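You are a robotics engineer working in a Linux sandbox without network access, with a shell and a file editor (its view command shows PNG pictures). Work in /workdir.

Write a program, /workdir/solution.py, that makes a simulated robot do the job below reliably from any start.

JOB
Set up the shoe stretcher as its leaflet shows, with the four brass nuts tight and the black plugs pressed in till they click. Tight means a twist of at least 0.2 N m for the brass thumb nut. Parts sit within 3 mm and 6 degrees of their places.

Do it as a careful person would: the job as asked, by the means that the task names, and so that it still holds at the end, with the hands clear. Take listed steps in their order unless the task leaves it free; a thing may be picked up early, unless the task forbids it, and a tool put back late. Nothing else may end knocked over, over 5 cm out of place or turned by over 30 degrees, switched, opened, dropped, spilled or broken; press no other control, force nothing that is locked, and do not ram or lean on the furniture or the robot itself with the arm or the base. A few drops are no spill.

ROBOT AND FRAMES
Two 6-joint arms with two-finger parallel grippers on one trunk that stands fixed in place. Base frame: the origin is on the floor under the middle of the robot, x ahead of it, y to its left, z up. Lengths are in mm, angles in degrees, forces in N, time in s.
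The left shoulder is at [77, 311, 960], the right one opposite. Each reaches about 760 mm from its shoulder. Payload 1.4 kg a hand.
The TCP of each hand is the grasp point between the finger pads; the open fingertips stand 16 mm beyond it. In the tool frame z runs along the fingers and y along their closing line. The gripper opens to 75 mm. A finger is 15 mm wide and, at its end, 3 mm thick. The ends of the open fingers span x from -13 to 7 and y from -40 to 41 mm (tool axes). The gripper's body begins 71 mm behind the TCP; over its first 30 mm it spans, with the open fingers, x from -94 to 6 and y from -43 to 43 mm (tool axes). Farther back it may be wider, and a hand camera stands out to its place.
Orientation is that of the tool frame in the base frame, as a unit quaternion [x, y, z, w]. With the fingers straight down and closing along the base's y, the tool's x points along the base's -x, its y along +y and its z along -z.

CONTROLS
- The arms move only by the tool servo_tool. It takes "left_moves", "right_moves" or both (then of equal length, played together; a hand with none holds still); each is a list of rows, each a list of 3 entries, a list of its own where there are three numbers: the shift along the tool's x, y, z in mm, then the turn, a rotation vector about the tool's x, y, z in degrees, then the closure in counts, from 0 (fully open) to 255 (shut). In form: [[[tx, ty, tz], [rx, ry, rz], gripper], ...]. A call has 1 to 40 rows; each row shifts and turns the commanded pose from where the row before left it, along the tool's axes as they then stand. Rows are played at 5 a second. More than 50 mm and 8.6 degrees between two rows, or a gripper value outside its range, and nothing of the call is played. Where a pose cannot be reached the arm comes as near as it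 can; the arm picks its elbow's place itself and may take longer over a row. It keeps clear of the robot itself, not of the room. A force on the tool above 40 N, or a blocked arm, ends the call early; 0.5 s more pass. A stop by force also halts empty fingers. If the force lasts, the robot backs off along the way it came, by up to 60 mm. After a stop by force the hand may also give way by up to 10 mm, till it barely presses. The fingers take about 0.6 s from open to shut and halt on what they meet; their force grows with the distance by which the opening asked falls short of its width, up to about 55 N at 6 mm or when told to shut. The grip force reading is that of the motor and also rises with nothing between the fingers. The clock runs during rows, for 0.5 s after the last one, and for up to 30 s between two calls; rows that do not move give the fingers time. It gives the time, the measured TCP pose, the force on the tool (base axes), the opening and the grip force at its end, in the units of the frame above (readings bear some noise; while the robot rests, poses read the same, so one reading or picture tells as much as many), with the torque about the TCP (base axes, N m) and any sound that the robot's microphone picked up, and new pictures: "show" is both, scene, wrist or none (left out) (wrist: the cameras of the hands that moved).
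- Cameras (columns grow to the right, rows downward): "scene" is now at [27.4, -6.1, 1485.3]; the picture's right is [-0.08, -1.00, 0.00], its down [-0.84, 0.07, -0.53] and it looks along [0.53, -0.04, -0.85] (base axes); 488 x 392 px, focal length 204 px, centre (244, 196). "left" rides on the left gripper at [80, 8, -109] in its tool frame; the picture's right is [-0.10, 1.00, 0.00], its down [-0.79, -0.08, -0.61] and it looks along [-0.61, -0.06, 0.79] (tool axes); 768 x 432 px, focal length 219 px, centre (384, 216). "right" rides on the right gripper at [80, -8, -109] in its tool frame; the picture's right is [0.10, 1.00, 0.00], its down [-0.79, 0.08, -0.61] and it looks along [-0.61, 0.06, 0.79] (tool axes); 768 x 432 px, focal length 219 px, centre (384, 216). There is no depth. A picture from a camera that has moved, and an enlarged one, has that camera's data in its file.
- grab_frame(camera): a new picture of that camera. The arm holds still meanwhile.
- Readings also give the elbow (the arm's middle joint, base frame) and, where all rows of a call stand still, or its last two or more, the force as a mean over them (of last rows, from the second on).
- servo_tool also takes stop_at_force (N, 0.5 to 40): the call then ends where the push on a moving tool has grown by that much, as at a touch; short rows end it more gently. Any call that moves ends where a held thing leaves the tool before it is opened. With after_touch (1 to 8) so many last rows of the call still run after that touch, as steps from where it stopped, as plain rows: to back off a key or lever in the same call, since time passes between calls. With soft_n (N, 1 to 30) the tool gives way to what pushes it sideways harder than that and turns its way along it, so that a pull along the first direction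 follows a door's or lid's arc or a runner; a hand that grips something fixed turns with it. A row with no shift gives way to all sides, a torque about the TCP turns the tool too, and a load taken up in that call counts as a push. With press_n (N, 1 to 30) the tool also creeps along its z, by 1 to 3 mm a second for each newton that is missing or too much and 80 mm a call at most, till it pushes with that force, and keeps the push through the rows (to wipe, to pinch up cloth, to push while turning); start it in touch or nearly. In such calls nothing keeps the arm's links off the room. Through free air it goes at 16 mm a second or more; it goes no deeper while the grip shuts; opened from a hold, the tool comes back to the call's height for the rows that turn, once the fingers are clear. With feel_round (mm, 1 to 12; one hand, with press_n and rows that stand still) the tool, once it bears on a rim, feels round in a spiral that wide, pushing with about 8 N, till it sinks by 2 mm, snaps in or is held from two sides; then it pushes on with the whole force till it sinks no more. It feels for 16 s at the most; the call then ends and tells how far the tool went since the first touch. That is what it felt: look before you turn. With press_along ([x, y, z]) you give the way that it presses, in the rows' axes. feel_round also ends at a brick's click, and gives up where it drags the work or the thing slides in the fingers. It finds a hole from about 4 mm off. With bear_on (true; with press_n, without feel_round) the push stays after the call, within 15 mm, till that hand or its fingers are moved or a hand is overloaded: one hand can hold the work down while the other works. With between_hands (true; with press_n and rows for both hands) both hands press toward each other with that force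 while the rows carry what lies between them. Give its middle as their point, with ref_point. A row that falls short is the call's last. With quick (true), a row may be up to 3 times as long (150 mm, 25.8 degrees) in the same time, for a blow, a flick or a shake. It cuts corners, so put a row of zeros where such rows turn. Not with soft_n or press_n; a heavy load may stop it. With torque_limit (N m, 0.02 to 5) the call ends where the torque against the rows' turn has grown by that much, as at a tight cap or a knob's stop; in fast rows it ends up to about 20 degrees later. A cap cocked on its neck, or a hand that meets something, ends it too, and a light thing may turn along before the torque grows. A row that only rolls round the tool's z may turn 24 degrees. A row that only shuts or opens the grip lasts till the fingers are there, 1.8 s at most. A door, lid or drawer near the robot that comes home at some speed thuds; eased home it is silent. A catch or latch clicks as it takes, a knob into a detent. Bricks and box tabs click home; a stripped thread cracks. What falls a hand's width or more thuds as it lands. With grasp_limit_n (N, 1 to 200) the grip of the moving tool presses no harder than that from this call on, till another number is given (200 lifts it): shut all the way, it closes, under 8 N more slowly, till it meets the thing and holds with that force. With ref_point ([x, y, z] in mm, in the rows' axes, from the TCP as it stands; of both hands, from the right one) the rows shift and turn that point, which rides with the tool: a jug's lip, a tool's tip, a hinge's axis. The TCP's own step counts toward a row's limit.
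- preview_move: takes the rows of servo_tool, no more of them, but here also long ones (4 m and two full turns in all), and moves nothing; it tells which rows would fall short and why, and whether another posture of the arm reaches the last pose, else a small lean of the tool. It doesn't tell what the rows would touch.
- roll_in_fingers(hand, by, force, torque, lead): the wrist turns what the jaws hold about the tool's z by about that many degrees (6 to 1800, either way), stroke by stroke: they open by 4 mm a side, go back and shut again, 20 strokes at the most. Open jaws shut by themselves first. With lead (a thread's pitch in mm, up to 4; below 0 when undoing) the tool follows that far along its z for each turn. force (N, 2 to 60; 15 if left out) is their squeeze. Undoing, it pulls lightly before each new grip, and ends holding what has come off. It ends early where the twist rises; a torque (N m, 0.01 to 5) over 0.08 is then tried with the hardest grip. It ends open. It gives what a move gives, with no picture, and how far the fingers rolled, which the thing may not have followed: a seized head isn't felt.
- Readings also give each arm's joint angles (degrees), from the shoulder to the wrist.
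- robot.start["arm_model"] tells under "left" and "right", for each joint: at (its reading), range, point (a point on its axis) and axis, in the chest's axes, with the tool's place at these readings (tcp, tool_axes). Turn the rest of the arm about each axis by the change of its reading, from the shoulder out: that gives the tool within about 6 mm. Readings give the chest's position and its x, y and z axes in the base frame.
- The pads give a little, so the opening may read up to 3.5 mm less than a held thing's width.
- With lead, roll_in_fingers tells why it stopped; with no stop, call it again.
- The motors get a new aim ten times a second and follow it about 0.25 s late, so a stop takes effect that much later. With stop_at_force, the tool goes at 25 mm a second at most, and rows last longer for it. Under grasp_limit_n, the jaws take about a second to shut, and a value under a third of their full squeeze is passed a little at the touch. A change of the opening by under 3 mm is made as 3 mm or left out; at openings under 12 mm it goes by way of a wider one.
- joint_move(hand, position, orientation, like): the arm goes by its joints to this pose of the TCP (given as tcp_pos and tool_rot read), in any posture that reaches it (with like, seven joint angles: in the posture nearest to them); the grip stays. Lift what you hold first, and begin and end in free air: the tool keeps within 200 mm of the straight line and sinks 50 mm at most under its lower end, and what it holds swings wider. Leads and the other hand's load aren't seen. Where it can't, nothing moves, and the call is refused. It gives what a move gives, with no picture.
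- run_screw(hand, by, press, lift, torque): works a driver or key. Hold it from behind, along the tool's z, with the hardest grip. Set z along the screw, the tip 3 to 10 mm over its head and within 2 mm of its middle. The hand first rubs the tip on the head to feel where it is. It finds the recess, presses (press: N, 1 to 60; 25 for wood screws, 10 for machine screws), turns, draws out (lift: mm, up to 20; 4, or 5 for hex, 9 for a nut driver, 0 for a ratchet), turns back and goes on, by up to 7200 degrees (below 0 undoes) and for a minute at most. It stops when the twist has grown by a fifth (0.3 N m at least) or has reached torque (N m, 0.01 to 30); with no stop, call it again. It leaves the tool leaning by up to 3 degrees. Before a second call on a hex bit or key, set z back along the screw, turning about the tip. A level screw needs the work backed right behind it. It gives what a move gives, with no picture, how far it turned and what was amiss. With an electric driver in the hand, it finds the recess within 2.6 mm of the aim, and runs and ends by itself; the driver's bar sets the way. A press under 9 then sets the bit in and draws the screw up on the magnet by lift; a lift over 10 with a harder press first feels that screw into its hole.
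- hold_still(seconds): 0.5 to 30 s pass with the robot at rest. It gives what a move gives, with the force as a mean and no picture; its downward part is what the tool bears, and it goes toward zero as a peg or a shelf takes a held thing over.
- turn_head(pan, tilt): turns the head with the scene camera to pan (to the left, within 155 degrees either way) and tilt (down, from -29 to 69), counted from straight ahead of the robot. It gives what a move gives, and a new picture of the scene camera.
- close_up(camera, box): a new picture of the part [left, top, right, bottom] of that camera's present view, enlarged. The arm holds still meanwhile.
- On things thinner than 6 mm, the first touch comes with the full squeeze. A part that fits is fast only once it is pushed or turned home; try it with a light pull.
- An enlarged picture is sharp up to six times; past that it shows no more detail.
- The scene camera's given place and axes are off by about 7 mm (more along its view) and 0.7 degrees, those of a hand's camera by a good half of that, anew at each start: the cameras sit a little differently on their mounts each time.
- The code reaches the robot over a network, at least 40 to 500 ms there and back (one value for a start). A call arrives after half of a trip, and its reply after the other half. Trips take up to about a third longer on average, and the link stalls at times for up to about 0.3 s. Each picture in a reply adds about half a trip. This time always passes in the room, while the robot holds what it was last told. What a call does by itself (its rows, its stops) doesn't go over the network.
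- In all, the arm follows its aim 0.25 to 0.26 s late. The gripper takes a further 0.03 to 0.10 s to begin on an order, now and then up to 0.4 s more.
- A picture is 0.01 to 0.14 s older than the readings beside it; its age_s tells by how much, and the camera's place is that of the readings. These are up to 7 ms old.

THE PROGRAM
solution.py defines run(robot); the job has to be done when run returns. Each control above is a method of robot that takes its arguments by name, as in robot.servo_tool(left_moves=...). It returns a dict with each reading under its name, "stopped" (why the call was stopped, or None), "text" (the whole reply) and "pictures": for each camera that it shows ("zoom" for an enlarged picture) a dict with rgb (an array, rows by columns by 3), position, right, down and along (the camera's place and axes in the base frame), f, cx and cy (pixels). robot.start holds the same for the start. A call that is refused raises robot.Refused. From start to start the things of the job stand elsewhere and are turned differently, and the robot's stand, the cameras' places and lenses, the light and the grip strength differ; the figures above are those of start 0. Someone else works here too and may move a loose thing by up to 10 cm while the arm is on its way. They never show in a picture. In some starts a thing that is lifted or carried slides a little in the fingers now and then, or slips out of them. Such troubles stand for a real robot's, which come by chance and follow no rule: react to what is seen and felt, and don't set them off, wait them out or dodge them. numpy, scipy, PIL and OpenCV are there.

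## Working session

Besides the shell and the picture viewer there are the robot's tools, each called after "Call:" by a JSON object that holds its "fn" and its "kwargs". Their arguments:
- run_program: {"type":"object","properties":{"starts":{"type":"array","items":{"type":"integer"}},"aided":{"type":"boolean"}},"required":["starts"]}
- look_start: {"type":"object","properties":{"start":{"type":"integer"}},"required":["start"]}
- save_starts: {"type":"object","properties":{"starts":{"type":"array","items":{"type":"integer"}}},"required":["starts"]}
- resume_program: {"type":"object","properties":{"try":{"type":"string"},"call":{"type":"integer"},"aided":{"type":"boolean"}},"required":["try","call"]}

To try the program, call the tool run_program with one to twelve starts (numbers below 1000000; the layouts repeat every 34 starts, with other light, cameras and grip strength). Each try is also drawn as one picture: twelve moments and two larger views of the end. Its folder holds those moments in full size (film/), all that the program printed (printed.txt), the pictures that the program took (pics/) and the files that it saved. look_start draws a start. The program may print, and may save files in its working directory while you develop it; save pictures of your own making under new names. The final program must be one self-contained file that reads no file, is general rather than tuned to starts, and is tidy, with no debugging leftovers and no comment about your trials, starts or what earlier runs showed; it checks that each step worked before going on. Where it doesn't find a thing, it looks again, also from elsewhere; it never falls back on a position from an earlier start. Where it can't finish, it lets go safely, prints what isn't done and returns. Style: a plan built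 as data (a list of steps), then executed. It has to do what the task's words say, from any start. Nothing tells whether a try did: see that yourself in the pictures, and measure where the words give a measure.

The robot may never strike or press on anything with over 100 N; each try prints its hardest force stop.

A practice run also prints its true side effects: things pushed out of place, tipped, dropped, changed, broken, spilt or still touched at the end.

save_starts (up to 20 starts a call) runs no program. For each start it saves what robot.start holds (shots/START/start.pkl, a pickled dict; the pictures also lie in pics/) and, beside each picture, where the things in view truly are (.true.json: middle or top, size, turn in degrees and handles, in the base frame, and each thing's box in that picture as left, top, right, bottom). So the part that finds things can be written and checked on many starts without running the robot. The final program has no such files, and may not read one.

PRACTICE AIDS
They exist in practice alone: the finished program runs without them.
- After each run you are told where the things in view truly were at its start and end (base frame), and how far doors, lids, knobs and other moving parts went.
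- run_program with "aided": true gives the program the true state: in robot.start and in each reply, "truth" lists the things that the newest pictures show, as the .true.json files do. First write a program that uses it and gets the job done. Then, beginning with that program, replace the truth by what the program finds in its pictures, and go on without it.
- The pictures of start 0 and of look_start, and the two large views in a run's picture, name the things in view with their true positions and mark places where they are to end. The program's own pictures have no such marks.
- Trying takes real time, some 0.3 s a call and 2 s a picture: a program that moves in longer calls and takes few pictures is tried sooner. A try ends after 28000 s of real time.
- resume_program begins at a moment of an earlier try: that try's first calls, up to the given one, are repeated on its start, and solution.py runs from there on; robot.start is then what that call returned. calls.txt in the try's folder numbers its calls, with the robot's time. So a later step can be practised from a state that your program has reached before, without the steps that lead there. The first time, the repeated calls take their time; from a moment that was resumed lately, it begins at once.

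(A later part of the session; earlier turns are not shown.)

```bash
cd /workdir && cat src/f_room.py src/h_job.py
```

```text
# ---------------------------------------------------------------- the room

AREA = (-400, -620), (460, 640)
# The slab that the robot's trunk stands on, in the robot's base frame.
SLAB_FRONT, SLAB_TOP = 162., 858.
SLAB = Shape([Solid(box((-200, SLAB_FRONT + 2), (-430, 430), (797, SLAB_TOP + 2)), step=100)])


def find_slab(view, camera, robot):
    """Corrects the robot's pose in the world by the slab's front edge, where that stands out against the table."""
    xs, ys = np.arange(-24, 24.5, .5), np.arange(-420, 421, 20.)
    points = at(inv(camera) @ robot, box(SLAB_FRONT + xs, ys, (SLAB_TOP,))).reshape(len(xs), len(ys), 3)
    light = np.log(view.sample(view.pixels(points)).sum(-1) + 20)
    steps = light[2:] - light[:-2]
    clear = steps.max(0) > .35
    if clear.mean() < .5:
        return robot @ shift(6)
    slope, offset = stats.theilslopes(xs[1:-1][steps.argmax(0)][clear], ys[clear], method="joint")[:2]
    return robot @ shift(offset) @ turn("z", -np.degrees(slope))


def table_plan(view, camera):
    return Plan(view, camera, *AREA, TABLE, [(SLAB, inv(view.given) @ shift(24))])


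def survey_table(plan, known):
    """Where the table is, and how tall the unknown things on it can be at most."""
    smooth = cv2.GaussianBlur(np.log(plan.rgb + 8), (0, 0), .6)
    rough = cv2.morphologyEx(smooth, cv2.MORPH_GRADIENT, disc(2)).max(-1)
    plain = plan.valid & (rough < .035 + 2 * np.percentile(rough[plan.valid], 25)) & (plan.colourless > .5)
    own = np.max([polygon(plain.shape, plan.cells(at(pose, solid.points)))
                  for shape, pose in known for solid in shape.solids], 0)
    own = cv2.dilate(own, disc(10)) > 0
    labels = ndimage.label(cv2.morphologyEx(np.uint8(plain | own), cv2.MORPH_OPEN, disc(12)) > own)[0]
    touches = np.bincount(labels[cv2.dilate(np.uint8(own), disc(4)) > 0], minlength=labels.max() + 1)
    touches[0] = 0
    table = polygon(plain.shape, np.argwhere((touches > .12 * touches.sum())[labels]))
    bare = ndimage.binary_dilation((touches > 10)[labels], iterations=15, mask=plain | own)
    strange = 1 - cv2.dilate(np.uint8(bare | own), disc(2))
    standing = cv2.morphologyEx(strange * plan.valid, cv2.MORPH_OPEN, disc(4)) & cv2.erode(table, disc(10))
    heights, eye = np.full(plain.shape, TABLE, np.float32), ((plan.eye[:2] - plan.low) / CELL)[::-1]
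    for z in np.arange(TABLE + 6, 250, 6):
        heights[standing > 0] = z
        k = (plan.eye[2] - TABLE) / (plan.eye[2] - z)
        standing &= cv2.warpAffine(strange, np.c_[k * np.eye(2), (1 - k) * eye], plain.shape[::-1],
                                   flags=cv2.INTER_NEAREST | cv2.WARP_INVERSE_MAP, borderValue=1)
    return table > 0, heights


class Relief:
    """The heights of everything on the table, widened by each of several margins."""

    MARGINS = np.array([0, 1, 2, 3, 4, 6, 8, 11, 15])

    def __init__(self, clutter, things):
        self.heights = cv2.resize(np.int16(10 * clutter), None, fx=CELL, fy=CELL, interpolation=cv2.INTER_NEAREST)
        for shape, pose in things:
            for solid in shape.solids:
                points = at(pose, solid.points)
                cells = points[:, :2] - AREA[0]
                low = np.clip(cells.min(0) - 1, 0, self.heights.shape).astype(int)
                patch = self.heights[low[0]:int(max(cells[:, 0].max(), 0)) + 2, low[1]:int(max(cells[:, 1].max(), 0)) + 2]
                if patch.size:
                    np.maximum(patch, int(10 * points[:, 2].max()), out=patch, where=polygon(patch.shape, cells - low) > 0)
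        layer, layers = self.heights, []
        for margin in range(self.MARGINS[-1] + 1):
            layers += [layer] * (margin in self.MARGINS)
            layer = cv2.dilate(layer, cv2.getStructuringElement((cv2.MORPH_CROSS, cv2.MORPH_RECT)[margin % 2], (3, 3)))
        self.layers = np.stack(layers, -1).reshape(-1, len(layers))

    def cells(self, points):
        i, j = np.moveaxis(np.clip(points[..., :2] - AREA[0] + .5, 0, np.subtract(self.heights.shape, 1)).astype(int), -1, 0)
        return i * self.heights.shape[1] + j

    def room(self, points, need, slack):
        """How many margins each set of points keeps, passing above things by need plus slack times the margin."""
        cells, spare = self.cells(points), 10 * (points[..., 2] - need)
        slack = 10 * np.broadcast_to(slack, spare.shape)
        close = np.nonzero(self.layers[cells, -1] + slack * self.MARGINS[-1] > spare)
        kept = np.full(spare.shape, len(self.MARGINS))
        kept[close] = (self.layers[cells[close]] + slack[close][:, None] * self.MARGINS <= spare[close][:, None]).sum(1)
        return kept.min(-1)


def ball(radius, centre, n=30):
    z, around = np.linspace(-1, 1, n), np.arange(n) * 2.4
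    return centre + radius * np.c_[np.sqrt(1 - z * z) * np.cos(around), np.sqrt(1 - z * z) * np.sin(around), z]


FINGER = np.vstack([np.vstack([piece, Solid(piece, step=step).samples]) for piece, step in zip(finger(1, 0), (5, 12, 16))])
FINGER = FINGER[np.unique(np.round(FINGER / 2.5), axis=0, return_index=True)[1]]
FINGER = FINGER[FINGER[:, 2] > -57]


def finger_points(gaps):
    return np.concatenate([(FINGER + np.multiply.outer(gaps, (0, .5, 0))[..., None, :]) * (1, side, 1) for side in (1, -1)], -2)


def body_points(arm, frames):
    """Points on the palm, the camera, the wrist and the forearm."""
    camera = arm.calibration.mount @ shift(z=-11)
    hand = [box(np.linspace(-94, 6.5, 8), np.linspace(-42, 42, 7), (-56,)), box((-94, 6.5), np.linspace(-42, 42, 7), (-86,)),
            at(camera, box(*[(-13, 0, 13)] * 3)), np.linspace((10, 0, -114), camera[:3, 3] - (15, 0, 0), 6),
            lathe([(30, -110), (30, -140)], -44, n=8), ball(42, (-44, 0, -166))]
    return np.concatenate([at(frames[6], np.vstack(hand)), at(frames[3], box((-90, -55), (-32, 0, 32), (35, 75, 115))),
                           at(frames[2], lathe([(42, z) for z in (130, 190, 245, 275)], -ELBOW_OFFSET, n=8))], -2)


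def slab_room(arm, q, gap):
    """How many margins the hand keeps from the slab by the readings alone, which is what the robot goes by."""
    frames = links(arm.sign, q)
    points = np.concatenate([body_points(arm, frames), at(frames[6], finger_points(gap))], -2)
    distance = np.maximum(points[..., 0] - SLAB_FRONT, points[..., 2] - SLAB_TOP).min(-1)
    return np.searchsorted(Relief.MARGINS, distance - 1)


def zone(place, radius):
    """A round patch of the table, as high as the tallest part, to be kept clear of."""
    return Shape([Solid(lathe([(radius, TABLE), (radius, TABLE + 36)]), step=100)]), shift(*place[:2])


class Room:
    """What is known of the table and the things on it; robot is the pose of the robot's base frame, plan the newest overview."""

    def __init__(self, robot, arms, plan):
        self.robot, self.arms, self.plan = robot, arms, plan
        self.table = self.clutter = None
        self.parts, self.lost, self.denied = [], [], []

    def loose(self, kind):
        return [part for part in self.parts if part.kind == kind and not part.fitted]

    def fitted(self, kind, seat):
        return min((part for part in self.parts if part.kind == kind and part.fitted),
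                   key=lambda part: np.linalg.norm(part.pose[:3, 3] - seat[:3, 3]))

    def lose(self, part):
        """Forgets where a part is, and keeps the hands over the place where it may be."""
        self.parts.remove(part)
        self.denied.append(part.middle())
        self.lost.append(part.middle())

    def things(self, *without):
        return [(PLATE, np.eye(4)), (FITTINGS, np.eye(4))] + [(part.shape, part.pose) for part in self.parts if part not in without]

    def survey(self):
        self.table, self.clutter = survey_table(self.plan, self.things())

    def relief(self, *without, more=()):
        return Relief(self.clutter, [*self.things(*without), *more, *(zone(place, 150) for place in self.lost), (SLAB, self.robot)])

    def possible(self, *without):
        """A test of whether a newly found part lies clear of the known ones and has something to rest on."""
        def test(part):
            points = at(part.pose, np.vstack([SURFACES[part.kind], part.shape.centre]))
            over = points[:, 2] - relief.heights.ravel()[relief.cells(points)] / 10
            return over[-1] > 0 and over.min() < 5 and not any(part.overlaps(other) for other in self.parts if other not in without)

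        relief = Relief(np.full(self.plan.valid.shape, TABLE), self.things(*without))
        return test

    def inside(self, points):
        """How far points lie inside the table's edge."""
        cells = np.clip((points[..., :2] - AREA[0]) / CELL, 0, np.subtract(self.table.shape, 1)).astype(int)
        depth = ndimage.distance_transform_edt(self.table) - ndimage.distance_transform_edt(~self.table)
        return CELL * depth[cells[..., 0], cells[..., 1]]

    def free_spots(self, relief, radius, count=30):
        """Places on the table with this much space round them, the most spacious first."""
        free = self.table & (relief.heights[::int(CELL), ::int(CELL)] <= 10 * TABLE)
        space, spots = CELL * ndimage.distance_transform_edt(free), []
        x, y = np.meshgrid(*(np.arange(a, b, CELL) for a, b in zip(*AREA)), indexing="ij")
        shoulders = [arm.shoulder() for arm in self.arms]
        space *= np.min([np.hypot(x - sx, y - sy) for sx, sy, _ in shoulders], 0) < 560
        while len(spots) < count and space.max() > radius:
            k = np.unravel_index(space.argmax(), space.shape)
            spots.append((x[k], y[k]))
            space[np.hypot(x - x[k], y - y[k]) < 45] = 0
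        return spots

    def stops(self, relief, kind):
        """Poses in which a part could be laid down."""
        spots = self.free_spots(relief, 14 + min(SHAPES[kind].radius, 34), 8 if kind == "nut" else 30)
        stops = np.array([resting(kind, x, y, yaw) for x, y in spots
                          for yaw in range(0, 360, 360 if kind == "nut" else 20)]).reshape(-1, 4, 4)
        return stops[relief.room(at(stops, SURFACES[kind]), -.5, 0) >= 7]


# ---------------------------------------------------------------- looking

NOTHING = np.zeros((0, 3))
# Places of the hand over the plate (x, outward, z, inward heading, tilt) from which it is calibrated.
CALIBRATION_VIEWS = ((-120, 90, 170, 20, 15), (-40, 100, 130, 45, 25), (-60, 60, 130, 100, 15), (0, 160, 110, 80, 35),
                     (0, 90, 120, 0, 35), (-90, 40, 110, -40, 20), (-130, 70, 110, 0, -10), (-60, 120, 110, 0, 45))


def note(*words):
    pass


def widths_for(doubt):
    deviation = np.sqrt(doubt[:3, :3].trace() + 4 * doubt[3:, 3:].trace())
    return [width for width in (40, 28, 20, 14, 9, 6, 3) if width < 2.5 * deviation + 3] + [1.5, 1]


class Eyes:
    """Keeps the knowledge of the room and the arms' calibration up to date."""

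    def __init__(self, robot):
        self.link = Link(robot)
        self.arms = list(self.link.arms.values())
        for arm in self.arms:
            arm.white = white_of(robot.start["pictures"][arm.name]["rgb"])
        self.room = self.head = None

    def travel(self, arm, q, held=NOTHING, without=None, rest=2):
        """Takes the arm to joint angles q round everything known, with the other arm out of the way."""
        for other in self.arms:
            if other is not arm:
                self.park(other)
        if not within(q, 0):
            raise Trouble("the place is out of reach")
        if np.abs(q - arm.q).max() > 25:
            arm.bias, arm.misses = np.zeros(3), 0
        for _ in range(3):
            stopped = arm.send(arm.lead(plan_way(arm, self.room.relief(without), q, max(arm.gap, 1.), held)), rest=rest)
            if stopped:
                raise Trouble(stopped)
            miss = untwist(inv(links(arm.sign, q)[6]) @ arm.measured)
            if np.linalg.norm(miss[:3]) < 12 and np.linalg.norm(miss[3:]) < 2.5:
                return
            note("travel missed", miss)
            arm.relax()
        raise Trouble("the arm did not get to its place")

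    def park(self, arm):
        if np.abs(arm.q - PARKED).max() > 6:
            way = plan_way(arm, self.room.relief(), PARKED, max(arm.gap, 1.), NOTHING) if self.room else arm.swing_path(arm.q, PARKED)
            arm.send(arm.lead(way))

    def overview(self):
        for arm in self.arms:
            self.park(arm)
        self.link.call("turn_head", pan=2, tilt=60)
        return View(self.link.overview(box((175, 830), (-520, 580), (740,))))

    def survey(self):
        view = self.overview()
        plate = find_plate(view)
        if plate is None:
            raise Trouble("the base plate was not found")
        self.head, plate = inv(plate), view.given @ plate
        robot = inv(shift(*plate[:2, 3], 757) @ turn("z", heading(plate)))
        for arm in self.arms:
            arm.calibration.base = robot
        self.room = Room(find_slab(view, self.head, robot), self.arms, table_plan(view, self.head))
        self.take_in(find_parts(view, self.head, SHAPES, *SEARCHED))
        self.room.survey()

    def missing(self):
        return [kind for kind in SHAPES if sum(part.kind == kind for part in self.room.parts) < STOCK[kind]]

    def take_in(self, found, least=SURE, most=99):
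        """Adds newly found parts as far as the kit has them, doubting places where a part was looked for in vain."""
        def merit(part):
            return part.merit - .55 * sum(np.linalg.norm((place - part.middle())[:2]) < 12 for place in self.room.denied)

        possible, count = self.room.possible(), len(self.room.parts)
        for part in sorted(found, key=merit, reverse=True):
            if merit(part) > least and part.kind in self.missing() and possible(part) and len(self.room.parts) < count + most:
                self.room.parts.append(part)

    def cover(self, arm, without=None):
        """What may stand in the way of the hand camera's view."""
        world = inv(arm.camera())
        return [(hand_shape(arm.gap + 1), inv(arm.calibration.camera())), (SLAB, world @ self.room.robot @ shift(3)),
                *((part.shape, world @ part.pose) for part in self.room.parts if part is not without)]

    def see_plate(self, arm, view):
        calibration, guess = arm.calibration, inv(arm.camera())
        doubt = carried(calibration.camera_doubt(arm.q, arm.play), guess)
        fit = track(view, PLATE, guess, doubt, self.cover(arm), widths_for(doubt))
        note("plate", fit.share, fit.holes, fit.length, untwist(inv(arm.tool()) @ inv(calibration.camera() @ fit.pose)))
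        if fit.share > .5 and fit.length > 150:
            calibration.learn(arm.q, arm.play, fit)
            return True
        return False

    def calibrate(self, side):
        arm = self.link.arms[side]
        calibration, good = arm.calibration, 0
        arm.set_grip(75)
        for x, y, z, yaw, tilt in CALIBRATION_VIEWS:
            poses = shift(x - np.arange(0, 200, 20.), -arm.sign * y, z) @ hand_pose(arm.sign * yaw, tilt)
            q = calibration.joints(poses)
            q = q[within(q, 8)]
            q = q[hand_room(arm, self.room.relief(), q, 75., NOTHING) == len(Relief.MARGINS)]
            if len(q):
                self.travel(arm, q[0], rest=4)
                view = arm.look()
                good += self.see_plate(arm, view)
                tool = inv(calibration.camera())
                doubt = carried(calibration.doubt[18:24, 18:24], tool) + spread(.3, .3, .3, .1, .1, .1)
                fit = track(view, fingers_shape(arm.gap), tool, doubt, [(Shape([Solid(PALM)]), tool)], (8, 5, 3, 1.5, 1))
                if fit.share > .5:
                    calibration.learn_fingers(fit)
        if good < 4:
            raise Trouble(f"the {arm.name} hand's camera could not be calibrated")

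    def close_look(self, arm, part, margin):
        return arm.look(at(part.pose, part.shape.centre) + box((-1, 1), (-1, 1), (-.6, .6)) * (.75 * part.shape.radius + margin))

    def see_loose(self, arm, part):
        """Refines a loose part's pose; tells whether the part is there."""
        view, camera, cover = self.close_look(arm, part, 16), arm.camera(), self.cover(arm, part)
        flat, fit = settle(view, camera, part.kind, part.pose @ inv(part.tip), cover, (12, 8, 5, 3, 1.5, 1, 1), part.tip)
        choices = [(fit.share + .15 * (fit.holes > .8), flat, part.tip, fit.length)]
        if part.kind == "plug" and fit.share > .1 and (fit.share < .9 or part.ambiguous):
            place, level = spot("plug", flat)[:2], shift(z=rise("plug", flat))
            for tip, yaw in product(map(tipped, (0, 30, 68, 90)), range(0, 360, 30)):
                flat, fit = settle(view, camera, "plug", level @ resting("plug", *place, yaw), cover, (7, 4, 2.5, 1.5, 1), tip)
                choices.append((fit.share - lean(tip) / 2000, flat, tip, fit.length))
        share, flat, tip, length = max(choices, key=lambda choice: choice[0])
        if len(choices) > 1:
            rival = max(other for other, a, b, _ in choices if (a @ b)[:3, 2] @ (flat @ tip)[:3, 2] < .5)
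            note("rival", rival)
            part.ambiguous = rival > share - .08
        note("loose", part.kind, share, length / part.shape.radius, float(lean(tip)), np.subtract(spot(part.kind, flat), spot(part.kind, part.pose @ inv(part.tip))))
        seen = share > .6 and length > 2 * part.shape.radius
        if seen:
            part.pose, part.tip = flat @ tip, tip
        return seen

    def see_held(self, arm, part, grasp):
        """The tool's pose in the frame of the part that it holds, or None."""
        part.pose = arm.tool() @ inv(grasp)
        view, mount = self.close_look(arm, part, 10), arm.calibration.camera()
        for deviations in ((1.5, .7, 1.5, 1.5, 2.5, 2), (6, 1, 6, 3, 12, 6)):
            doubt = carried(spread(*deviations), inv(grasp))
            fit = track(view, part.shape, inv(grasp @ mount), doubt, self.cover(arm, part)[:1], widths_for(doubt / 9))
            note("held", part.kind, fit.share, fit.holes, untwist(inv(grasp) @ inv(mount @ fit.pose)))
            if fit.share > .65:
                return inv(mount @ fit.pose)
        return None

    def see_fitted(self, arm, part):
        """How far a part sits above where it was put; looks from elsewhere before it gives the part up."""
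        doubt = spread(.5, .5, 3, 1, 1, .01) if part.kind in ("plug", "nut") else spread(1.2, 1.2, 3, 2, 2, 2)
        for again in (False, True):
            arm = again and self.look_over(part.middle()) or arm
            view = self.close_look(arm, part, 16)
            for height in (1.5, 9, 17, 27, 35, 47):
                fit = track(view, part.shape, inv(arm.camera()) @ shift(z=height) @ part.pose, doubt, self.cover(arm, part),
                            (6, 4, 2.5, 1.5, 1))
                off = untwist(inv(part.pose) @ arm.camera() @ fit.pose)
                note("fitted", part.kind, fit.share, fit.holes, fit.length, off)
                if fit.share > (.45 if height < 2 else .65) and np.linalg.norm(off[:2]) < 5:
                    return off[2] - 1.5
        self.room.lose(part)
        raise Trouble(f"the {part.kind} is not on its seat")

    def look_over(self, point):
        """Brings a hand's camera high over a point; gives the arm, or None if none gets there."""
        hands = hand_pose(np.arange(0, 360, 30.)[:, None], np.arange(-25, 36, 10.)).reshape(-1, 4, 4)
        relief, choices = self.room.relief(), []
        for arm in self.arms:
            tools = shift(*(point - at(hands @ arm.calibration.mount, [(0, -90, 220)])[:, 0]).T) @ hands
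            eyes = (tools @ arm.calibration.mount)[:, :3, 3]
            robot = inv(self.room.robot)
            hidden = [SLAB.solids[0].hides(eye, at(robot, [point]), 20.)[0] for eye in at(robot, eyes)]
            cost = assess(arm, relief, tools, 58., 0)[0] + 8 * (1 - unit(eyes - point)[:, 2]) + 5. * np.array(hidden)
            choices.append((cost.min() + (np.abs(arm.q - PARKED).max() < 6) / 2, arm, tools[cost.argmin()]))
        cost, arm, tool = min(choices, key=lambda choice: choice[0])
        if not np.isfinite(cost):
            return None
        self.travel(arm, arm.calibration.joints(tool), rest=3)
        return arm

    def find_round(self, arm, point, kinds, *without):
        """The parts that a hand's camera finds round a point, on the table or on other things."""
        view = arm.look(point + box((-140, 140), (-140, 140), (0,)))
        return find_parts(view, arm.camera(), kinds, point[:2] - 125, point[:2] + 125, self.cover(arm)[:2],
                          (0, 9, 17, 29, 43), self.room.possible(*without))

    def find_again(self, part):
        """Looks for a part from high over the place where it was; tells whether it has moved."""
        place = part.middle()
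        arm = self.look_over(place)
        if not (arm and self.see_loose(arm, part)):
            found = self.find_round(arm, place, [part.kind], part) if arm else []
            note("round", [(round(x.merit, 2), x.middle() - place) for x in found[:3]])
            if found:
                part.pose, part.tip, part.ambiguous = found[0].pose, found[0].tip, found[0].ambiguous
            if not found or not self.see_loose(arm, part):
                self.room.lose(part)
                raise Trouble(f"the {part.kind} is not where it was")
        return np.linalg.norm(part.middle() - place) > 10

    def scan(self, places):
        """Looks for missing parts round these places with the hands' cameras."""
        found = []
        for x, y in places:
            point, kinds = np.array([x, y, TABLE]), [kind for kind in self.missing() if kind in NEEDED]
            arm = kinds and self.look_over(point)
            if arm:
                found += self.find_round(arm, point, kinds)
                self.take_in(found)
        self.room.survey()
        return found

    def scan_front(self):
        """Scans along the robot's front, where the head's camera does not see."""
        return self.scan(at(self.room.robot, box((200,), (0, -190, 190, -380, 380), (0,)))[:, :2])

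    def search(self, kind):
        """Looks everywhere for missing parts; doubtful finds of this kind count only when there is no other."""
        view = self.overview()
        found = find_parts(view, self.head, self.missing(), *SEARCHED)
        self.take_in(found)
        places = [place[:2] for place in self.room.lost]
        self.room.plan, self.room.lost = table_plan(view, self.head), []
        self.room.survey()
        found += self.scan(places) + self.scan_front() + self.scan(box((-80, 70), (-70, 70), (0,))[:, :2])
        self.take_in([part for part in found if part.kind == kind], SURE if self.room.loose(kind) else .85, 1)
        self.room.survey()
        if not self.room.loose(kind):
            self.room.denied = []
            raise Trouble(f"no {kind} was found")
```

```bash
cd /workdir && cat src/g_plans.py; cat build.py dev/lab.py dev/sm.py
```

```text
# ---------------------------------------------------------------- planning grasps and ways

ROOM_COST = np.array([np.inf, 14, 6, 3, 1.6, 1, .5, .25, .1, 0])
OPENINGS = ((15, .2), (11, .5), (8, 1), (5.5, 2.5))
REGRASP, HOVER = 2.5, 40.
BITE = (-2, 0, 9)
TILTS = np.arange(-30, 56, 5)
# Where along a part its sides are gripped, and how far above its underside the fingertips end.
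GRIPS = {"heel riser": ((14, 4, 28), (2.5,)), "heel block": ((14, 4, 28), (12, 19)), "instep block": ((10, 2), (3,)),
         "wedge": ((-8, 8), (9, 15)), "inner toe": ((62, 50, 74), (8, 13)), "outer toe": ((45, 56, 34), (8, 13))}


def square_holds(kind):
    """Firm holds on a resting part: x, y, the fingers' heading, their tilts, the tips' height, and a cost."""
    if kind == "nut":
        return [(x, 0, 0, TILTS, low, .4 * (x != 0) + .6 * (low > 4)) for x in (0, -4, 3) for low in (3.5, 6.5)]
    if kind == "plug":
        return [(-6, 0, 180, (-35, -33), 2.2, 0), (-1, 0, 0, (48, 52, 55), 2.2, .5)]
    xs, lows = GRIPS[kind.replace("left ", "").replace("right ", "")]
    solid = SHAPES[kind].solids[0]
    rim, found = solid.samples[(solid.samples[:, 2] < .1) & (np.abs(solid.along[:, 0]) > .7)], []
    for rank, x in enumerate(xs):
        near = rim[np.abs(rim[:, 0] - x) < 7]
        slope, y = np.mean([np.polyfit(side[:, 0] - x, side[:, 1], 1) for side in (near[near[:, 1] > 0], near[near[:, 1] < 0])], 0)
        found += [(x, y, np.degrees(slope) + back, TILTS, low, .3 * rank + .4 * (low > lows[0]))
                  for back in (0, 180) for low in lows]
    if kind == "wedge":
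        found += [(9.5, 0, yaw, TILTS, low, .4 * (low > lows[0]) - .5) for yaw in (90, 270) for low in lows]
    middle = SHAPES[kind].centre
    return [(x - middle[0], y - middle[1], *rest) for x, y, *rest in found]


def rough_holds(kind):
    """Holds that only serve to move a part to a better place: as above, and a sideways lean."""
    lowest = {"plug": 2.5, "nut": 3.5}.get(kind) or square_holds(kind)[0][4]
    ends = (0, -5) if kind == "plug" else (0, -5, 5) if kind == "nut" else (0, -7, 7, -14, 14)
    variants = [*product(ends, (0,), (0, 3.5)), *product((0,), (12, -12) if kind == "plug" else (12, -12, 24, -24), (0,))]
    yaws = {"nut": [0], "plug": range(0, 360, 15), "wedge": range(0, 360, 15), "instep block": range(0, 360, 15)}.get(
        kind, [back + skew for back in (0, 180) for skew in (-24, -12, 0, 12, 24)])
    for yaw, (ahead, aside, higher) in product(yaws, variants):
        skew = min(abs(wrap(2 * yaw)) / 2, 12 + abs(wrap(4 * yaw)) / 4)
        cost = .3 + min(skew / 6, 3) + abs(aside) / 4 + abs(ahead) / 5 + higher / 3.5
        yield (*(ahead * turn("z", yaw)[:2, 0]), yaw, (-28, -15, -5, 10, 25, 40, 50, 55), lowest + higher, cost, aside)


class Grasps:
    """The poses of the tool in a part's frame that grip it; a firm one is square enough to fit the part with."""

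    def __init__(self, kind):
        points, rows = at(RESTING[kind], SURFACES[kind]), []
        holds = [(*hold, 0, True) for hold in square_holds(kind)] + [(*hold, False) for hold in rough_holds(kind)]
        for x, y, yaw, tilts, low, cost, aside, firm in holds:
            place = shift(x, y) @ turn("z", yaw)
            local = at(inv(place), points)
            across = local[np.abs(local[:, 0]) < 35, 1]
            width = np.ptp(across) + 10 * np.radians(abs(aside)) * (kind != "plug")
            for hand in turn("x", aside) @ hand_pose(0, np.array(tilts)):
                lowest = at(hand, box((-5, 6.5), (-width / 2 - 8, width / 2 + 8), (16,)))[:, 2].min()
                bite = at(hand, BITE)
                pose = place @ shift(-bite[0], (across.min() + across.max()) / 2 - bite[1], low - lowest) @ hand
                if at(pose, (0, 0, 16))[2] < points[:, 2].max() - 5:
                    rows.append((inv(RESTING[kind]) @ pose, width, cost, firm))
        self.pose, self.width, self.cost, self.firm = (np.array(column) for column in zip(*rows))


SURFACES = {kind: np.vstack([np.vstack([solid.points, solid.samples[::3], solid.centre]) for solid in shape.solids])
            for kind, shape in SHAPES.items()}
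GRASPS = {kind: Grasps(kind) for kind in NEEDED}


def catches(kind, seat):
    """The heights above its seat at which a part can catch on a pin or on the edge of a hole."""
    if kind == "plug":
        return [9.1]
    if "toe" in kind:
        return [PIN_TOP, PIN_TOP - 6]
    return [top - seat[2, 3] for top in (POST_TOP, 46, DOWEL_TOP)[:1 if kind == "nut" else 3]]


def spins(kind, seated):
    """The turns about its own axis that leave a part as it is, as far as a grasp goes."""
    return turn("z", np.arange(0, 360, 15. if seated else 10.) if kind == "nut" or kind == "plug" and seated else np.zeros(1))


def assess(arm, relief, tools, width, rise=HOVER):
    """What it costs to come straight down to each tool pose, and how wide the fingers should be there."""
    cost, gap = np.full(tools.shape[:-2], np.inf), np.zeros(tools.shape[:-2])
    q = arm.calibration.joints(tools)
    ok = within(q) & (tools[..., 2, 2] < -.2)
    above = q.copy()
    above[ok] = arm.calibration.joints(shift(z=rise) @ tools[ok])
    ok &= within(above)
    width = np.broadcast_to(width, ok.shape)
    for k in np.array_split(np.argwhere(ok), ok.sum() // 1000 + 1):
        k = tuple(k.T)
        frames = arm.calibration.frames(q[k])
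        body = ROOM_COST[relief.room(body_points(arm, frames), 3, 1)]
        reach = np.linalg.norm(finger_points(0.)[:, ::2], axis=1)
        gaps = np.minimum([width[k] + more for more, _ in OPENINGS], 75)
        fingers = [ROOM_COST[relief.room(at(frames[6], finger_points(wide)), 1 + reach / 50, ramp(reach, 40, 200))]
                   + extra + 3 * ramp(wide - width[k], more, 0) + np.where(wide < width[k] + 2, np.inf, 0)
                   for wide, (more, extra) in zip(gaps, OPENINGS)]
        limits = np.minimum(np.minimum(q[k], above[k]) - LOWEST, HIGHEST - np.maximum(q[k], above[k]))
        cramped = 2 * ramp(limits[:, 2:], 14, 3).max(1) + 3 * ramp(np.minimum(q[k], above[k])[:, 2], 50, 32)
        steep = (np.degrees(np.arccos(np.clip(-frames[6][:, 2, 2], -1, 1))) / 55) ** 2 + .3 * frames[6][:, 2, 0].clip(0)
        gap[k] = np.take_along_axis(gaps, np.argmin(fingers, 0)[None], 0)[0]
        slab = ROOM_COST[slab_room(arm, q[k] + lag(arm.sign, q[k], np.tanh(2 * (q[k] - above[k]))), gap[k])]
        cost[k] = np.maximum(body + np.min(fingers, 0), slab) + cramped + steep
    for failed in arm.shunned:
        like = (tools[..., :3, :3] * failed[:3, :3]).sum((-1, -2)) > 1 + 2 * np.cos(np.radians(20))
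        cost += 3 * (like & (np.linalg.norm((tools - failed)[..., :3, 3], axis=-1) < 25))
    return cost, gap


def best_spin(arm, relief, kind, poses, grasps, widths, seated=False):
    """For each pose of a part and each grasp: the cost, the tool's pose and the opening."""
    tools = poses[:, None, None] @ spins(kind, seated)[:, None] @ grasps
    if seated:
        cost, gap = assess(arm, relief, shift(z=4 * (kind == "plug")) @ tools, widths, max(HOVER, catches(kind, poses[0])[0] + 25))
    else:
        cost, gap = assess(arm, relief, tools, widths)
    i, j = np.indices((len(poses), len(grasps)))
    k = cost.argmin(1)
    return cost[i, k, j], tools[i, k, j], gap[i, k, j]


def grip_costs(room, relief, part):
    """What it costs to take a part where it lies, by arm and grasp."""
    grasps = GRASPS[part.kind]
    return np.array([best_spin(arm, relief, part.kind, part.pose[None], inv(part.tip) @ grasps.pose, grasps.width)[0][0]
                     for arm in room.arms]) + grasps.cost


class Route:
    """The cheapest way of a part to its goal: which hand takes it how, and where it may be set down on the way.

    The goal is a seat, or several places on the table. Reluctance is an added cost for each arm."""

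    def __init__(self, room, relief, part, goal, reluctance=(0, 0)):
        kind, grasps = part.kind, GRASPS[part.kind]
        holds = inv(part.tip) @ grasps.pose

        def costs(poses, wanted, holds=grasps.pose, seated=False):
            """By arm, pose and grasp."""
            table = np.full((len(room.arms), len(poses), len(grasps.cost)), np.inf)
            for arm, row, k in zip(room.arms, table, np.broadcast_to(wanted, table.shape[::2])):
                if k.any():
                    row[:, k] = best_spin(arm, relief, kind, poses, holds[k], grasps.width[k], seated)[0]
            return table

        def cheapest(table, count):
            return np.isfinite(table) & (table <= np.sort(table, None)[count])

        def laying():
            return (costs(shift(z=3) @ self.stops, cheapest(take, 30), holds) + self.rest[:, None]).min(1, initial=np.inf)

        take = grip_costs(room, relief, part) + np.array(reluctance)[:, None]
        if goal.ndim == 3:
            self.stops, self.rest = goal, costs(goal, grasps.firm & (grasps.cost < .3)).min((0, 2))
            total = take + laying()
        else:
            self.stops, self.rest = np.zeros((0, 4, 4)), np.zeros(0)
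            fit = costs(goal[None], grasps.firm, seated=True)[:, 0] + grasps.cost
            total = take + (fit if lean(part.tip) < 1 else np.inf)
        if goal.ndim == 2 and total.min() > 3 + REGRASP and np.isfinite(take).any():
            stops = room.stops(relief, kind)
            rest = (costs(stops, cheapest(fit, 7)) + fit[:, None]).min((0, 2)) + REGRASP
            best = np.argsort(rest)[:40]
            self.stops, self.rest = stops[best], rest[best]
            total = np.minimum(total, take + laying())
            for stride, enough in ((len(stops) // 45 * 2 + 1, 6 + 2 * REGRASP), (1, 25)):
                if total.min() > enough:
                    k = np.r_[best[:15], np.arange(len(stops))[::stride]]
                    self.stops, self.rest = stops[k], rest[k]
                    legs = costs(self.stops, grasps.cost < .4)
                    for _ in range(2):
                        onward = (legs + self.rest[:, None]).min(1, keepdims=True, initial=np.inf)
                        self.rest = np.minimum(self.rest, (legs + onward).min((0, 2)) + REGRASP)
                    total = np.minimum(total, take + laying())
        a, g = np.unravel_index(total.argmin(), total.shape)
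        self.cost, self.arm, self.grasp, self.width = total[a, g], room.arms[a], holds[g], grasps.width[g]
        self.firm = grasps.firm[g] and lean(part.tip) < 1
        _, self.tool, self.gap = (x[0, 0] for x in best_spin(self.arm, relief, kind, part.pose[None], holds[g, None], self.width))


def tips_on(point, tilts):
    """Tool poses that set the lowest edge of the shut fingertips on a point."""
    hands = hand_pose(np.arange(0, 360, 15.)[:, None], np.array(tilts, float)).reshape(-1, 4, 4)
    tips = at(hands, [(2, 0, 16)])[:, 0]
    tips[:, 2] = at(hands, [(-2.8, 0, 16), (5, 0, 16)])[..., 2].min(1)
    return shift(*(point - tips).T) @ hands


class Drag:
    """The cheapest way to slide a part to where it can be gripped: with the fingertips in a hole, or a finger laid over it."""

    COST, SHUT = 9., -3.
    WAYS = (turn("z", np.arange(0, 360, 15.))[:, None, :3, 0] * np.array([25, 45, 70, 100, 140, 190])[:, None]).reshape(-1, 3)

    def __init__(self, room, relief, part, reluctance=(0, 0)):
        self.cost, self.arm, self.gap = np.inf, room.arms[0], 0.
        (tools, pulls), ways, grasps = self.contacts(part), self.free_ways(room, relief, part), GRASPS[part.kind]
        k = grasps.cost < (4 if part.kind == "plug" else .5)
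        ends = shift(*ways.T) @ part.pose @ inv(part.tip)
        onward = np.min([(best_spin(arm, relief, part.kind, ends, grasps.pose[k], grasps.width[k])[0] + grasps.cost[k]).min(1)
                         for arm in room.arms], 0) + np.linalg.norm(ways, axis=1) / 40 + self.COST
        for arm, added in zip(room.arms, reluctance):
            first = assess(arm, relief, tools, self.SHUT, 25)[0]
            for rest, way in sorted(zip(onward + added, ways), key=lambda pair: pair[0]):
                askew = np.linalg.norm(pulls, axis=1) - pulls @ unit(way)
                askew = np.where(askew < .2, 10 * askew, np.inf)
                easy = np.argsort(first + askew)[:12]
                if rest + (first + askew).min() < self.cost:
                    path = shift(*np.linspace(0 * way, way, 9).T)[:, None] @ tools[easy]
                    cost = rest + askew[easy] + assess(arm, relief, path, self.SHUT, 25)[0].max(0)
                    if cost.min() < self.cost:
                        self.cost, self.arm, self.tool, self.way = cost.min(), arm, tools[easy[cost.argmin()]], way

    @staticmethod
    def contacts(part):
        """Tool poses that touch the part, and the way in which each can pull it (zero for any)."""
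        points, tools, pulls = at(part.pose, SURFACES[part.kind]), [], []
        for side in (1, -1):
            hands = hand_pose(np.arange(0, 360, 7.5)[:, None], np.arange(34, 68, 4.)).reshape(-1, 4, 4) @ turn("z", 90 * side)
            faces = at(hands, [(0, -.98 * side, .19)])[:, 0]
            depth = faces @ points.T
            touching = ramp(depth - depth.min(1, keepdims=True), 2.5, 0)
            touched = touching @ points / touching.sum(1, keepdims=True)
            touched += faces * (depth.min(1) - (touched * faces).sum(1))[:, None]
            tools.append(shift(*touched.T) @ hands @ shift(4, 5.3 * side, -4))
            pulls.append(unit(faces * (1, 1, 0)))
        for x, y, _ in part.shape.holes[:0 if part.kind == "wedge" else None]:
            tools.append(tips_on(at(part.pose, (x, y, part.shape.top(x) - 2)), (-22, -15, 15, 22)))
            pulls.append(np.zeros((len(tools[-1]), 3)))
        return np.vstack(tools), np.vstack(pulls)

    def free_ways(self, room, relief, part):
        points = at(part.pose, SURFACES[part.kind]) + np.linspace(0, 1, 12)[:, None, None, None] * self.WAYS[:, None]
        overlaps = (relief.heights.ravel()[relief.cells(points)] > 10 * TABLE + 20).sum(-1)
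        safe = room.inside(part.middle() + self.WAYS) >= min(room.inside(part.middle()), 40)
        return self.WAYS[(overlaps <= overlaps[0]).all(0) & (overlaps[-1] == 0) & safe]


def best_move(room, relief, part, goal, reluctance=(0, 0)):
    route = Route(room, relief, part, goal, reluctance)
    if route.cost < Drag.COST + 4 + 4 * (part.kind == "plug") or rise(part.kind, part.pose @ inv(part.tip)) > 1:
        return route
    return min(route, Drag(room, relief, part, reluctance), key=lambda move: move.cost)


def in_the_way(room, part, seat, cost):
    """The loose parts without which a part could be brought to its seat for clearly less than this cost."""
    def distance(other):
        return np.linalg.norm(other.middle() - part.middle()) - other.shape.radius

    def cost_without(others):
        return best_move(room, room.relief(part, *others), part, seat).cost

    near = [other for kind in NEEDED for other in room.loose(kind) if other is not part and distance(other) < 200]
    least = cost_without(near)
    if not least < cost - 6:
        return []
    for other in sorted(near, key=distance, reverse=True):
        if len(near) > 1 and cost_without(set(near) - {other}) < least + 2.5:
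            near.remove(other)
    return near


def hand_room(arm, relief, q, gap, held):
    """The margins that the hand, and the points that it holds, keep on their way at these joint angles."""
    frames = arm.calibration.frames(q)
    points = np.concatenate([body_points(arm, frames), at(frames[6], np.vstack([finger_points(gap), held]))], -2)
    return np.where(within(q, 1), np.minimum(relief.room(points, 3, 1), slab_room(arm, q, gap)), -1)


def plan_way(arm, relief, end, gap, held):
    """Joint angles from where the arm stands to end: straight up, low over or round whatever is between, and straight down."""
    def climb(q):
        tool = arm.calibration.frames(q)[6]
        path = arm.calibration.joints(shift(z=np.arange(0, 170, 10.)) @ tool)
        path += q - path[0] if within(path[0], -5) else 0
        path[0] = q
        room = np.minimum(hand_room(arm, relief, np.nan_to_num(path), gap, held), len(Relief.MARGINS))
        room[1:][np.cumsum(~within(path[1:], 1)) > 0] = -2
        return path[:room.argmax() + 1], max(room.max(), 0)

    def drawn_in(q, radius):
        tool = arm.calibration.frames(q)[6]
        inward = (arm.shoulder() - tool[:3, 3]) * (1, 1, 0)
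        nearer = arm.calibration.joints(shift(*inward * max(1 - radius / np.linalg.norm(inward), 0)) @ tool)
        return nearer if within(nearer, 5) else q

    def cross(corners, spare):
        """The way through these corners, lifted by the shoulder where it has to be, and its greatest height."""
        lifts = np.arange(0, 60, 2.)[:, None] * (0, -1, 0, 0, 0, 0)
        path = np.vstack([corners[:1], *(arm.swing_path(a, b, 15) for a, b in zip(corners, corners[1:]))])
        way = np.arange(len(path))
        wanted = np.minimum(np.minimum(first + way // 2, last + way[::-1] // 2), len(Relief.MARGINS)) - spare
        clear = np.array([hand_room(arm, relief, q + lifts, gap, held) for q in path]) >= wanted[:, None]
        lift = np.where(clear.any(1), clear.argmax(1), np.inf)
        lift = (lift[:, None] - np.maximum(np.abs(way[:, None] - way) - 1, 0)).max(0)
        if not (np.isfinite(lift).all() and clear[way, lift.astype(int)].all()):
            return None, np.inf
        path = path + lifts[lift.astype(int)]
        return path, arm.calibration.frames(path)[6][:, 2, 3].max()

    (up, first), (down, last) = climb(arm.q), climb(end)
    ends = np.array([up[-1], down[-1]])
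    low = max(arm.calibration.frames(ends)[6][:, 2, 3].max() + 20, 125)
    detours = [[], *([drawn_in(q, radius) for q in ends] for radius in (500, 420, 340)), [np.r_[q[0], PARKED[1:4], q[4:]] for q in ends]]
    for spare in (0, 2, 4, 9):
        over, least = None, np.inf
        for detour in detours:
            path, height = cross(np.array([ends[0], *detour, ends[1]]), spare) if least > low else (None, np.inf)
            if height < least - 15:
                over, least = path, height
        if over is not None:
            return np.vstack([up[1:][::-2][::-1], arm.swing_path(up[-1], over[0]), over[1:][::-2][::-1],
                              arm.swing_path(over[-1], down[-1]), down[:-1][::2][::-1]])
    raise Trouble("no way for the hand was found")
import glob,sys
src="".join(open(f).read() for f in sorted(glob.glob("/workdir/src/[a-z]_*.py")))
open(sys.argv[1] if len(sys.argv)>1 else "/workdir/dev/core.py","w").write(src)
"""dev harness: overlays, logs, checkpoints"""
import os
os.environ.setdefault("OMP_NUM_THREADS","1"); os.environ.setdefault("OPENBLAS_NUM_THREADS","1")
import core as K, numpy as np, cv2, pickle, copy, time, traceback
from core import *
np.set_printoptions(precision=1,suppress=True,linewidth=220)
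N=[0]; LOG=[]; OV={"on":True}
def note(*w): print(N[0],*[("%.2f"%x if isinstance(x,float) else x) for x in w],file=open("notes.txt","a"))
K.note=note
_call=K.Link.call
KNOWN=("left_","right_","chest","head","right joints","left joints","text","stopped","pictures","clock","stops so far")
def call(s,control,**kw):
    r=_call(s,control,**kw); N[0]+=1
    LOG.append({k:v for k,v in r.items() if k!="pictures"}|dict(n=N[0],call=control,kw=kw,cmd={h:a.command.copy() for h,a in s.arms.items()},q={h:a.q for h,a in s.arms.items()}))
    if r.get("stopped"): note("   !",control,r["stopped"])
    x={k:v for k,v in r.items() if not k.startswith(KNOWN) and not(isinstance(v,str) and v=="" and (k=="taken" or "f, cx" in k))}
    if x: note("   +",x)
    return r
K.Link.call=call
_track=K.track
def track(view,shape,guess,doubt,cover=(),*a,**k):
    f=_track(view,shape,guess,doubt,cover,*a,**k)
    kind=[k_ for k_,v in SHAPES.items() if v is shape]
    if kind and kind[0] in OV.get("dump",()) and view.size[0]<1000:
        os.makedirs("views",exist_ok=True); v=copy.copy(view); v.rgb=v.rgb.astype(np.float16); pickle.dump((kind[0],v,f.pose,cover[:1],f.share),open(f"views/{N[0]:04d}.pkl","wb"))
    if not OV["on"] or view.size[0]>1000: return f
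    if OV.get("view") is not view: OV.update(view=view,im=np.uint8(np.clip(view.rgb[...,::-1]/255,0,1)**.7*255).copy(),n=N[0])
    im=OV["im"]
    for pose,col in ((guess,(0,0,255)),(f.pose,(0,255,0))):
        for u in view.pixels(at(pose,visible_edges(view,shape,pose,cover)[1])).round().astype(int): im[u[1]:u[1]+(2 if col[1] else 1),u[0]:u[0]+(2 if col[1] else 1)]=col
    os.makedirs("ov",exist_ok=True); cv2.putText(im,str(OV["n"]),(3,16),0,.6,(255,0,255),2); cv2.imwrite(f"ov/{OV['n']:04d}.jpg",im,[1,88]); return f
K.track=track
def save(): pickle.dump(LOG,open("log.pkl","wb"))
def keep(name,job,extra=None):
    for l in job.link.lenses.values(): l.rgb=None
    r=job.link.robot; job.link.robot=None; os.makedirs("ck",exist_ok=True); pickle.dump((job,extra,N[0]),open(f"ck/{name}.pkl","wb")); job.link.robot=r; note("CHECKPOINT",name)
def back(path,robot):
    job,extra,N[0]=pickle.load(open("/workdir/runs/"+path+".pkl","rb")); job.link.robot=robot; return job,extra
def upgrade(J):
    """bring an older checkpoint up to date"""
    for a in J.arms:
        if not hasattr(a,"shunned"): a.shunned=[]
        c=a.calibration
        if not hasattr(c,"tie"):
            k=Calibration(c.sign,c.base); k.views,k.finger_views=c.views,c.finger_views; [k.solve() for _ in range(4)]; a.calibration=k
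    for p in J.room.parts:
        p.kind=p.kind.replace("spare bar","plug stand")
        if not hasattr(p,"ambiguous"): p.ambiguous=p.kind=="plug"
    return J
def txt():
    r=LOG[-1]; note("     TEXT",[l for l in r["text"].split("\n") if l.split(":")[0] not in r])
def go(robot,ck=None,first=0,last=99):
    """run the plan from a checkpoint, keeping one after every step"""
    try:
        if ck:
            J,i=back(ck,robot); J.__class__=Job; upgrade(J); first=first or i+1
        else: J=Job(robot)
        for i,step in list(enumerate(PLAN))[first:last+1]:
            t=time.process_time(); ok=J.do(step); note("STEP",i,step.title,ok,"clock %.0f cpu %.0f"%(max([l.get("clock",0) for l in LOG[-9:]]+[0]),time.process_time()-t))
            if not ok: print("FAILED",i,step.title); break
            keep(f"s{i}",J,i)
        else: print("DONE")
        J.withdraw()
    except Exception: traceback.print_exc(file=__import__("sys").stdout)
    save()
"""summary of runs: python3 sm.py 051"""
import glob,sys,re
for d in sorted(glob.glob(f"/workdir/runs/{sys.argv[1]}_start*"),key=lambda d:int(d.split("start")[1])):
    try: L=open(d+"/notes.txt").read().split("\n")
    except Exception: print(d,"no notes"); continue
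    steps=[l for l in L if " STEP " in l]; print("==",d.split("/")[-1],steps[-1][:110] if steps else "")
    last=None;n=0
    for l in L:
        if "TROUBLE" in l or "   ! " in l and "twist" not in l and "torque" not in l:
            k=l.split(" ",1)[1]
            if k==last: n+=1; continue
            if n: print("      x",n); n=0
            last=k; print("   ",l[:170].replace("TROUBLE ",""))
    if n: print("      x",n)
```

```bash
cd /workdir/dev && cat t13.py | head -40; timeout 500 python3 t13.py 2>&1 | tail -30
```

```text
from t6 import *
O=pickle.load(open("/workdir/dev/layouts.pkl","rb"))
for st in map(int,sys.argv[1:]):
    PL,cam,ps=O[st]; v=remosaic(st); t=time.time()
    parts=find_parts(v,cam,["plug stand","wedge","plug"],*SEARCHED)
    print(st,"%.0fs"%(time.time()-t),*[(k,[(round(float(p.merit),2),*p.middle()[:2].round().astype(int).tolist()) for p in parts if p.kind==k][:STOCK[k]+2]) for k in ("plug stand","wedge","plug")],sep="\n   ")
    ps=[x for x in ps if x[0]!="plug stand"]+[(p.kind,p.pose) for p in parts if p.kind=="plug stand" and p.merit>SURE][:2]
    pickle.dump(ps,open(f"/tmp/ps{st}.pkl","wb"))
```

View /workdir/start0/pics/000_scene.png

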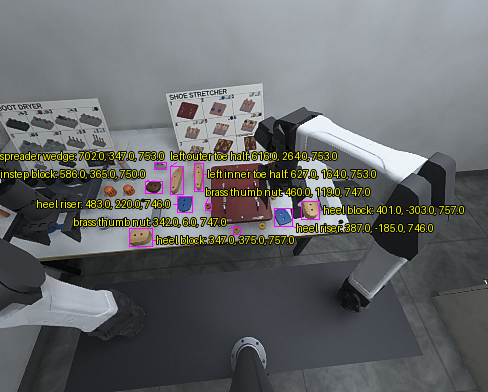

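```bash
cd /workdir && python3 build.py && cd dev && (timeout 550 python3 t13.py 0 1 2 3 4 5 6 7 8 9 > /tmp/a.txt 2>&1 & timeout 550 python3 t13.py 10 11 12 13 14 15 16 17 18 19 > /tmp/b.txt 2>&1; wait); cat /tmp/a.txt /tmp/b.txt | grep -v "^   ('plug stand" | cut -c1-200
```

```text
0
   3s
   ('wedge', [(1.97, 179, 367), (1.71, -43, -265), (0.81, -123, -329), (0.77, -136, 343)])
   ('plug', [(1.9, -187, -393), (1.9, -200, -268), (1.51, -7, 421), (1.45, -192, 288), (1.12, -100, 481), (1.02, -247, -219)])
1
   2s
   ('wedge', [(1.82, 238, -248), (1.78, -50, 247), (0.71, -136, -343), (0.62, 140, 314)])
   ('plug', [(1.89, 164, 331), (1.88, -182, 119), (1.87, -122, -303), (1.78, 269, -405), (1.16, -97, 474), (0.81, -245, -256)])
2
   2s
   ('wedge', [(1.78, -122, 291), (1.76, -128, -403), (0.84, -119, -328)])
   ('plug', [(1.91, -12, -361), (1.91, 55, 322), (1.91, -37, -413), (1.82, 252, 294), (1.12, -97, 473), (0.59, -266, 484)])
3
   3s
   ('wedge', [(1.58, -173, 305), (1.39, -180, -349), (0.91, 292, 139), (0.76, -121, -328)])
   ('plug', [(1.92, 13, -307), (1.92, -95, 421), (1.91, 218, 450), (1.87, 266, -317), (1.1, -97, 474), (0.9, -214, 522)])
4
   2s
   ('wedge', [(1.95, 115, -353), (1.88, 185, 359), (0.74, -71, -330), (0.63, -76, 326)])
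   ('plug', [(1.91, 131, 435), (1.91, -12, -412), (1.89, 115, 380), (1.87, -168, 0), (1.25, -104, 477), (0.81, -246, -246)])
5
   2s
   ('wedge', [(1.83, 88, 378), (1.81, 231, -239), (0.79, -125, -328), (0.67, -95, -379)])
   ('plug', [(1.89, -182, 314), (1.89, -86, -403), (1.87, 97, 320), (1.84, -168, -373), (1.11, -97, 474)])
6
   2s
   ('wedge', [(1.9, 280, 232), (1.72, -163, -160), (0.8, -133, -339), (0.59, 45, -351)])
   ('plug', [(1.9, 71, -349), (1.89, -165, -318), (1.84, -160, 78), (1.42, -163, 395), (1.15, -96, 478), (0.57, -236, 440)])
7
   3s
   ('wedge', [(1.93, 232, -291), (1.92, -1, 421), (0.99, 285, -10), (0.83, -68, -328)])
   ('plug', [(1.92, 33, -376), (1.9, -129, 418), (1.89, -61, -412), (1.87, 235, 367), (1.04, -96, 475), (0.87, -215, 518)])
8
   3s
   ('wedge', [(1.82, -117, 274), (1.77, -59, -161), (0.78, -136, -340), (0.64, -72, -327)])
   ('plug', [(1.91, -188, -223), (1.88, -188, 86), (1.87, 182, 261), (1.79, 14, -391), (1.08, -97, 474), (0.86, -247, -222)])
9
   2s
   ('wedge', [(1.97, 114, -384), (1.85, -124, 407), (0.74, -79, -328), (0.71, -118, -328)])
   ('plug', [(1.91, -172, 274), (1.9, -3, -378), (1.89, -125, -407), (1.44, -24, 407), (1.12, -97, 474), (0.91, -247, -219)])
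10
   2s
   ('wedge', [(1.86, 220, 220), (1.8, -181, -343), (1.0, 294, -140), (0.61, -80, 327)])
   ('plug', [(1.89, 89, 319), (1.89, -96, 399), (1.89, -66, -294), (1.59, 253, -363), (1.17, -104, 476), (0.84, -245, -263)])
11
   2s
   ('wedge', [(1.92, -203, -336), (1.83, -150, 399), (0.64, -119, -327), (0.58, 236, -195)])
   ('plug', [(1.91, 172, -218), (1.91, -8, 325), (1.9, 257, -214), (1.9, 76, 344), (1.14, -98, 473), (1.04, -244, -179)])
12
   2s
   ('wedge', [(1.86, 232, 404), (1.85, 16, -361), (0.73, -135, -339), (0.64, -76, -329)])
   ('plug', [(1.9, 200, -392), (1.9, -30, 285), (1.82, -162, 50), (1.74, -87, 134), (1.2, -97, 473), (0.81, -250, -259)])
13
   2s
   ('wedge', [(1.96, 59, 339), (1.83, -51, -196)])
   ('plug', [(1.9, -191, -314), (1.89, -163, 240), (1.89, -175, 110), (1.82, 261, -310), (1.08, -96, 478), (0.83, -249, -254)])
14
   3s
   ('wedge', [(1.78, -65, 176), (1.67, -114, -296), (0.99, -184, 459), (0.83, -120, -329)])
   ('plug', [(1.92, 109, -328), (1.88, 142, 410), (1.87, -160, 281), (1.85, -47, -307), (1.17, -100, 481), (0.85, -217, 471)])
15
   3s
   ('wedge', [(1.79, -183, -364), (1.71, -192, 246), (0.72, -120, -327), (0.53, -140, -256)])
   ('plug', [(1.92, -135, -280), (1.9, 35, 317), (1.89, -115, 235), (1.88, -196, -125), (1.11, -98, 473), (1.01, -244, -175)])
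16
   2s
   ('wedge', [(1.94, 23, 353), (1.74, 115, -324), (0.91, 288, 168), (0.8, -132, -339)])
   ('plug', [(1.92, -191, -354), (1.91, -151, 301), (1.89, -167, 74), (1.78, 117, -410), (1.15, -101, 481), (0.55, -235, 434)])
17
   2s
   ('wedge', [(1.85, -169, 433), (1.79, 13, -347), (0.8, -69, -327), (0.67, -116, -327)])
   ('plug', [(1.9, -172, -322), (1.9, -159, -405), (1.89, -148, 152), (1.88, 68, 345), (1.3, -97, 474)])
18
   3s
   ('wedge', [(1.88, 236, 322), (1.79, 45, -325), (0.82, -85, -330), (0.68, 205, -140)])
   ('plug', [(1.91, -174, -390), (1.91, -58, 271), (1.89, -182, -286), (1.87, 113, 388), (1.15, -104, 475), (0.56, -236, 389)])
19
   2s
   ('wedge', [(1.85, -155, 416), (1.84, 48, -320)])
   ('plug', [(1.92, 36, -393), (1.92, -178, 10), (1.89, -193, 249), (1.86, -148, 306), (1.12, -101, 472)])
```

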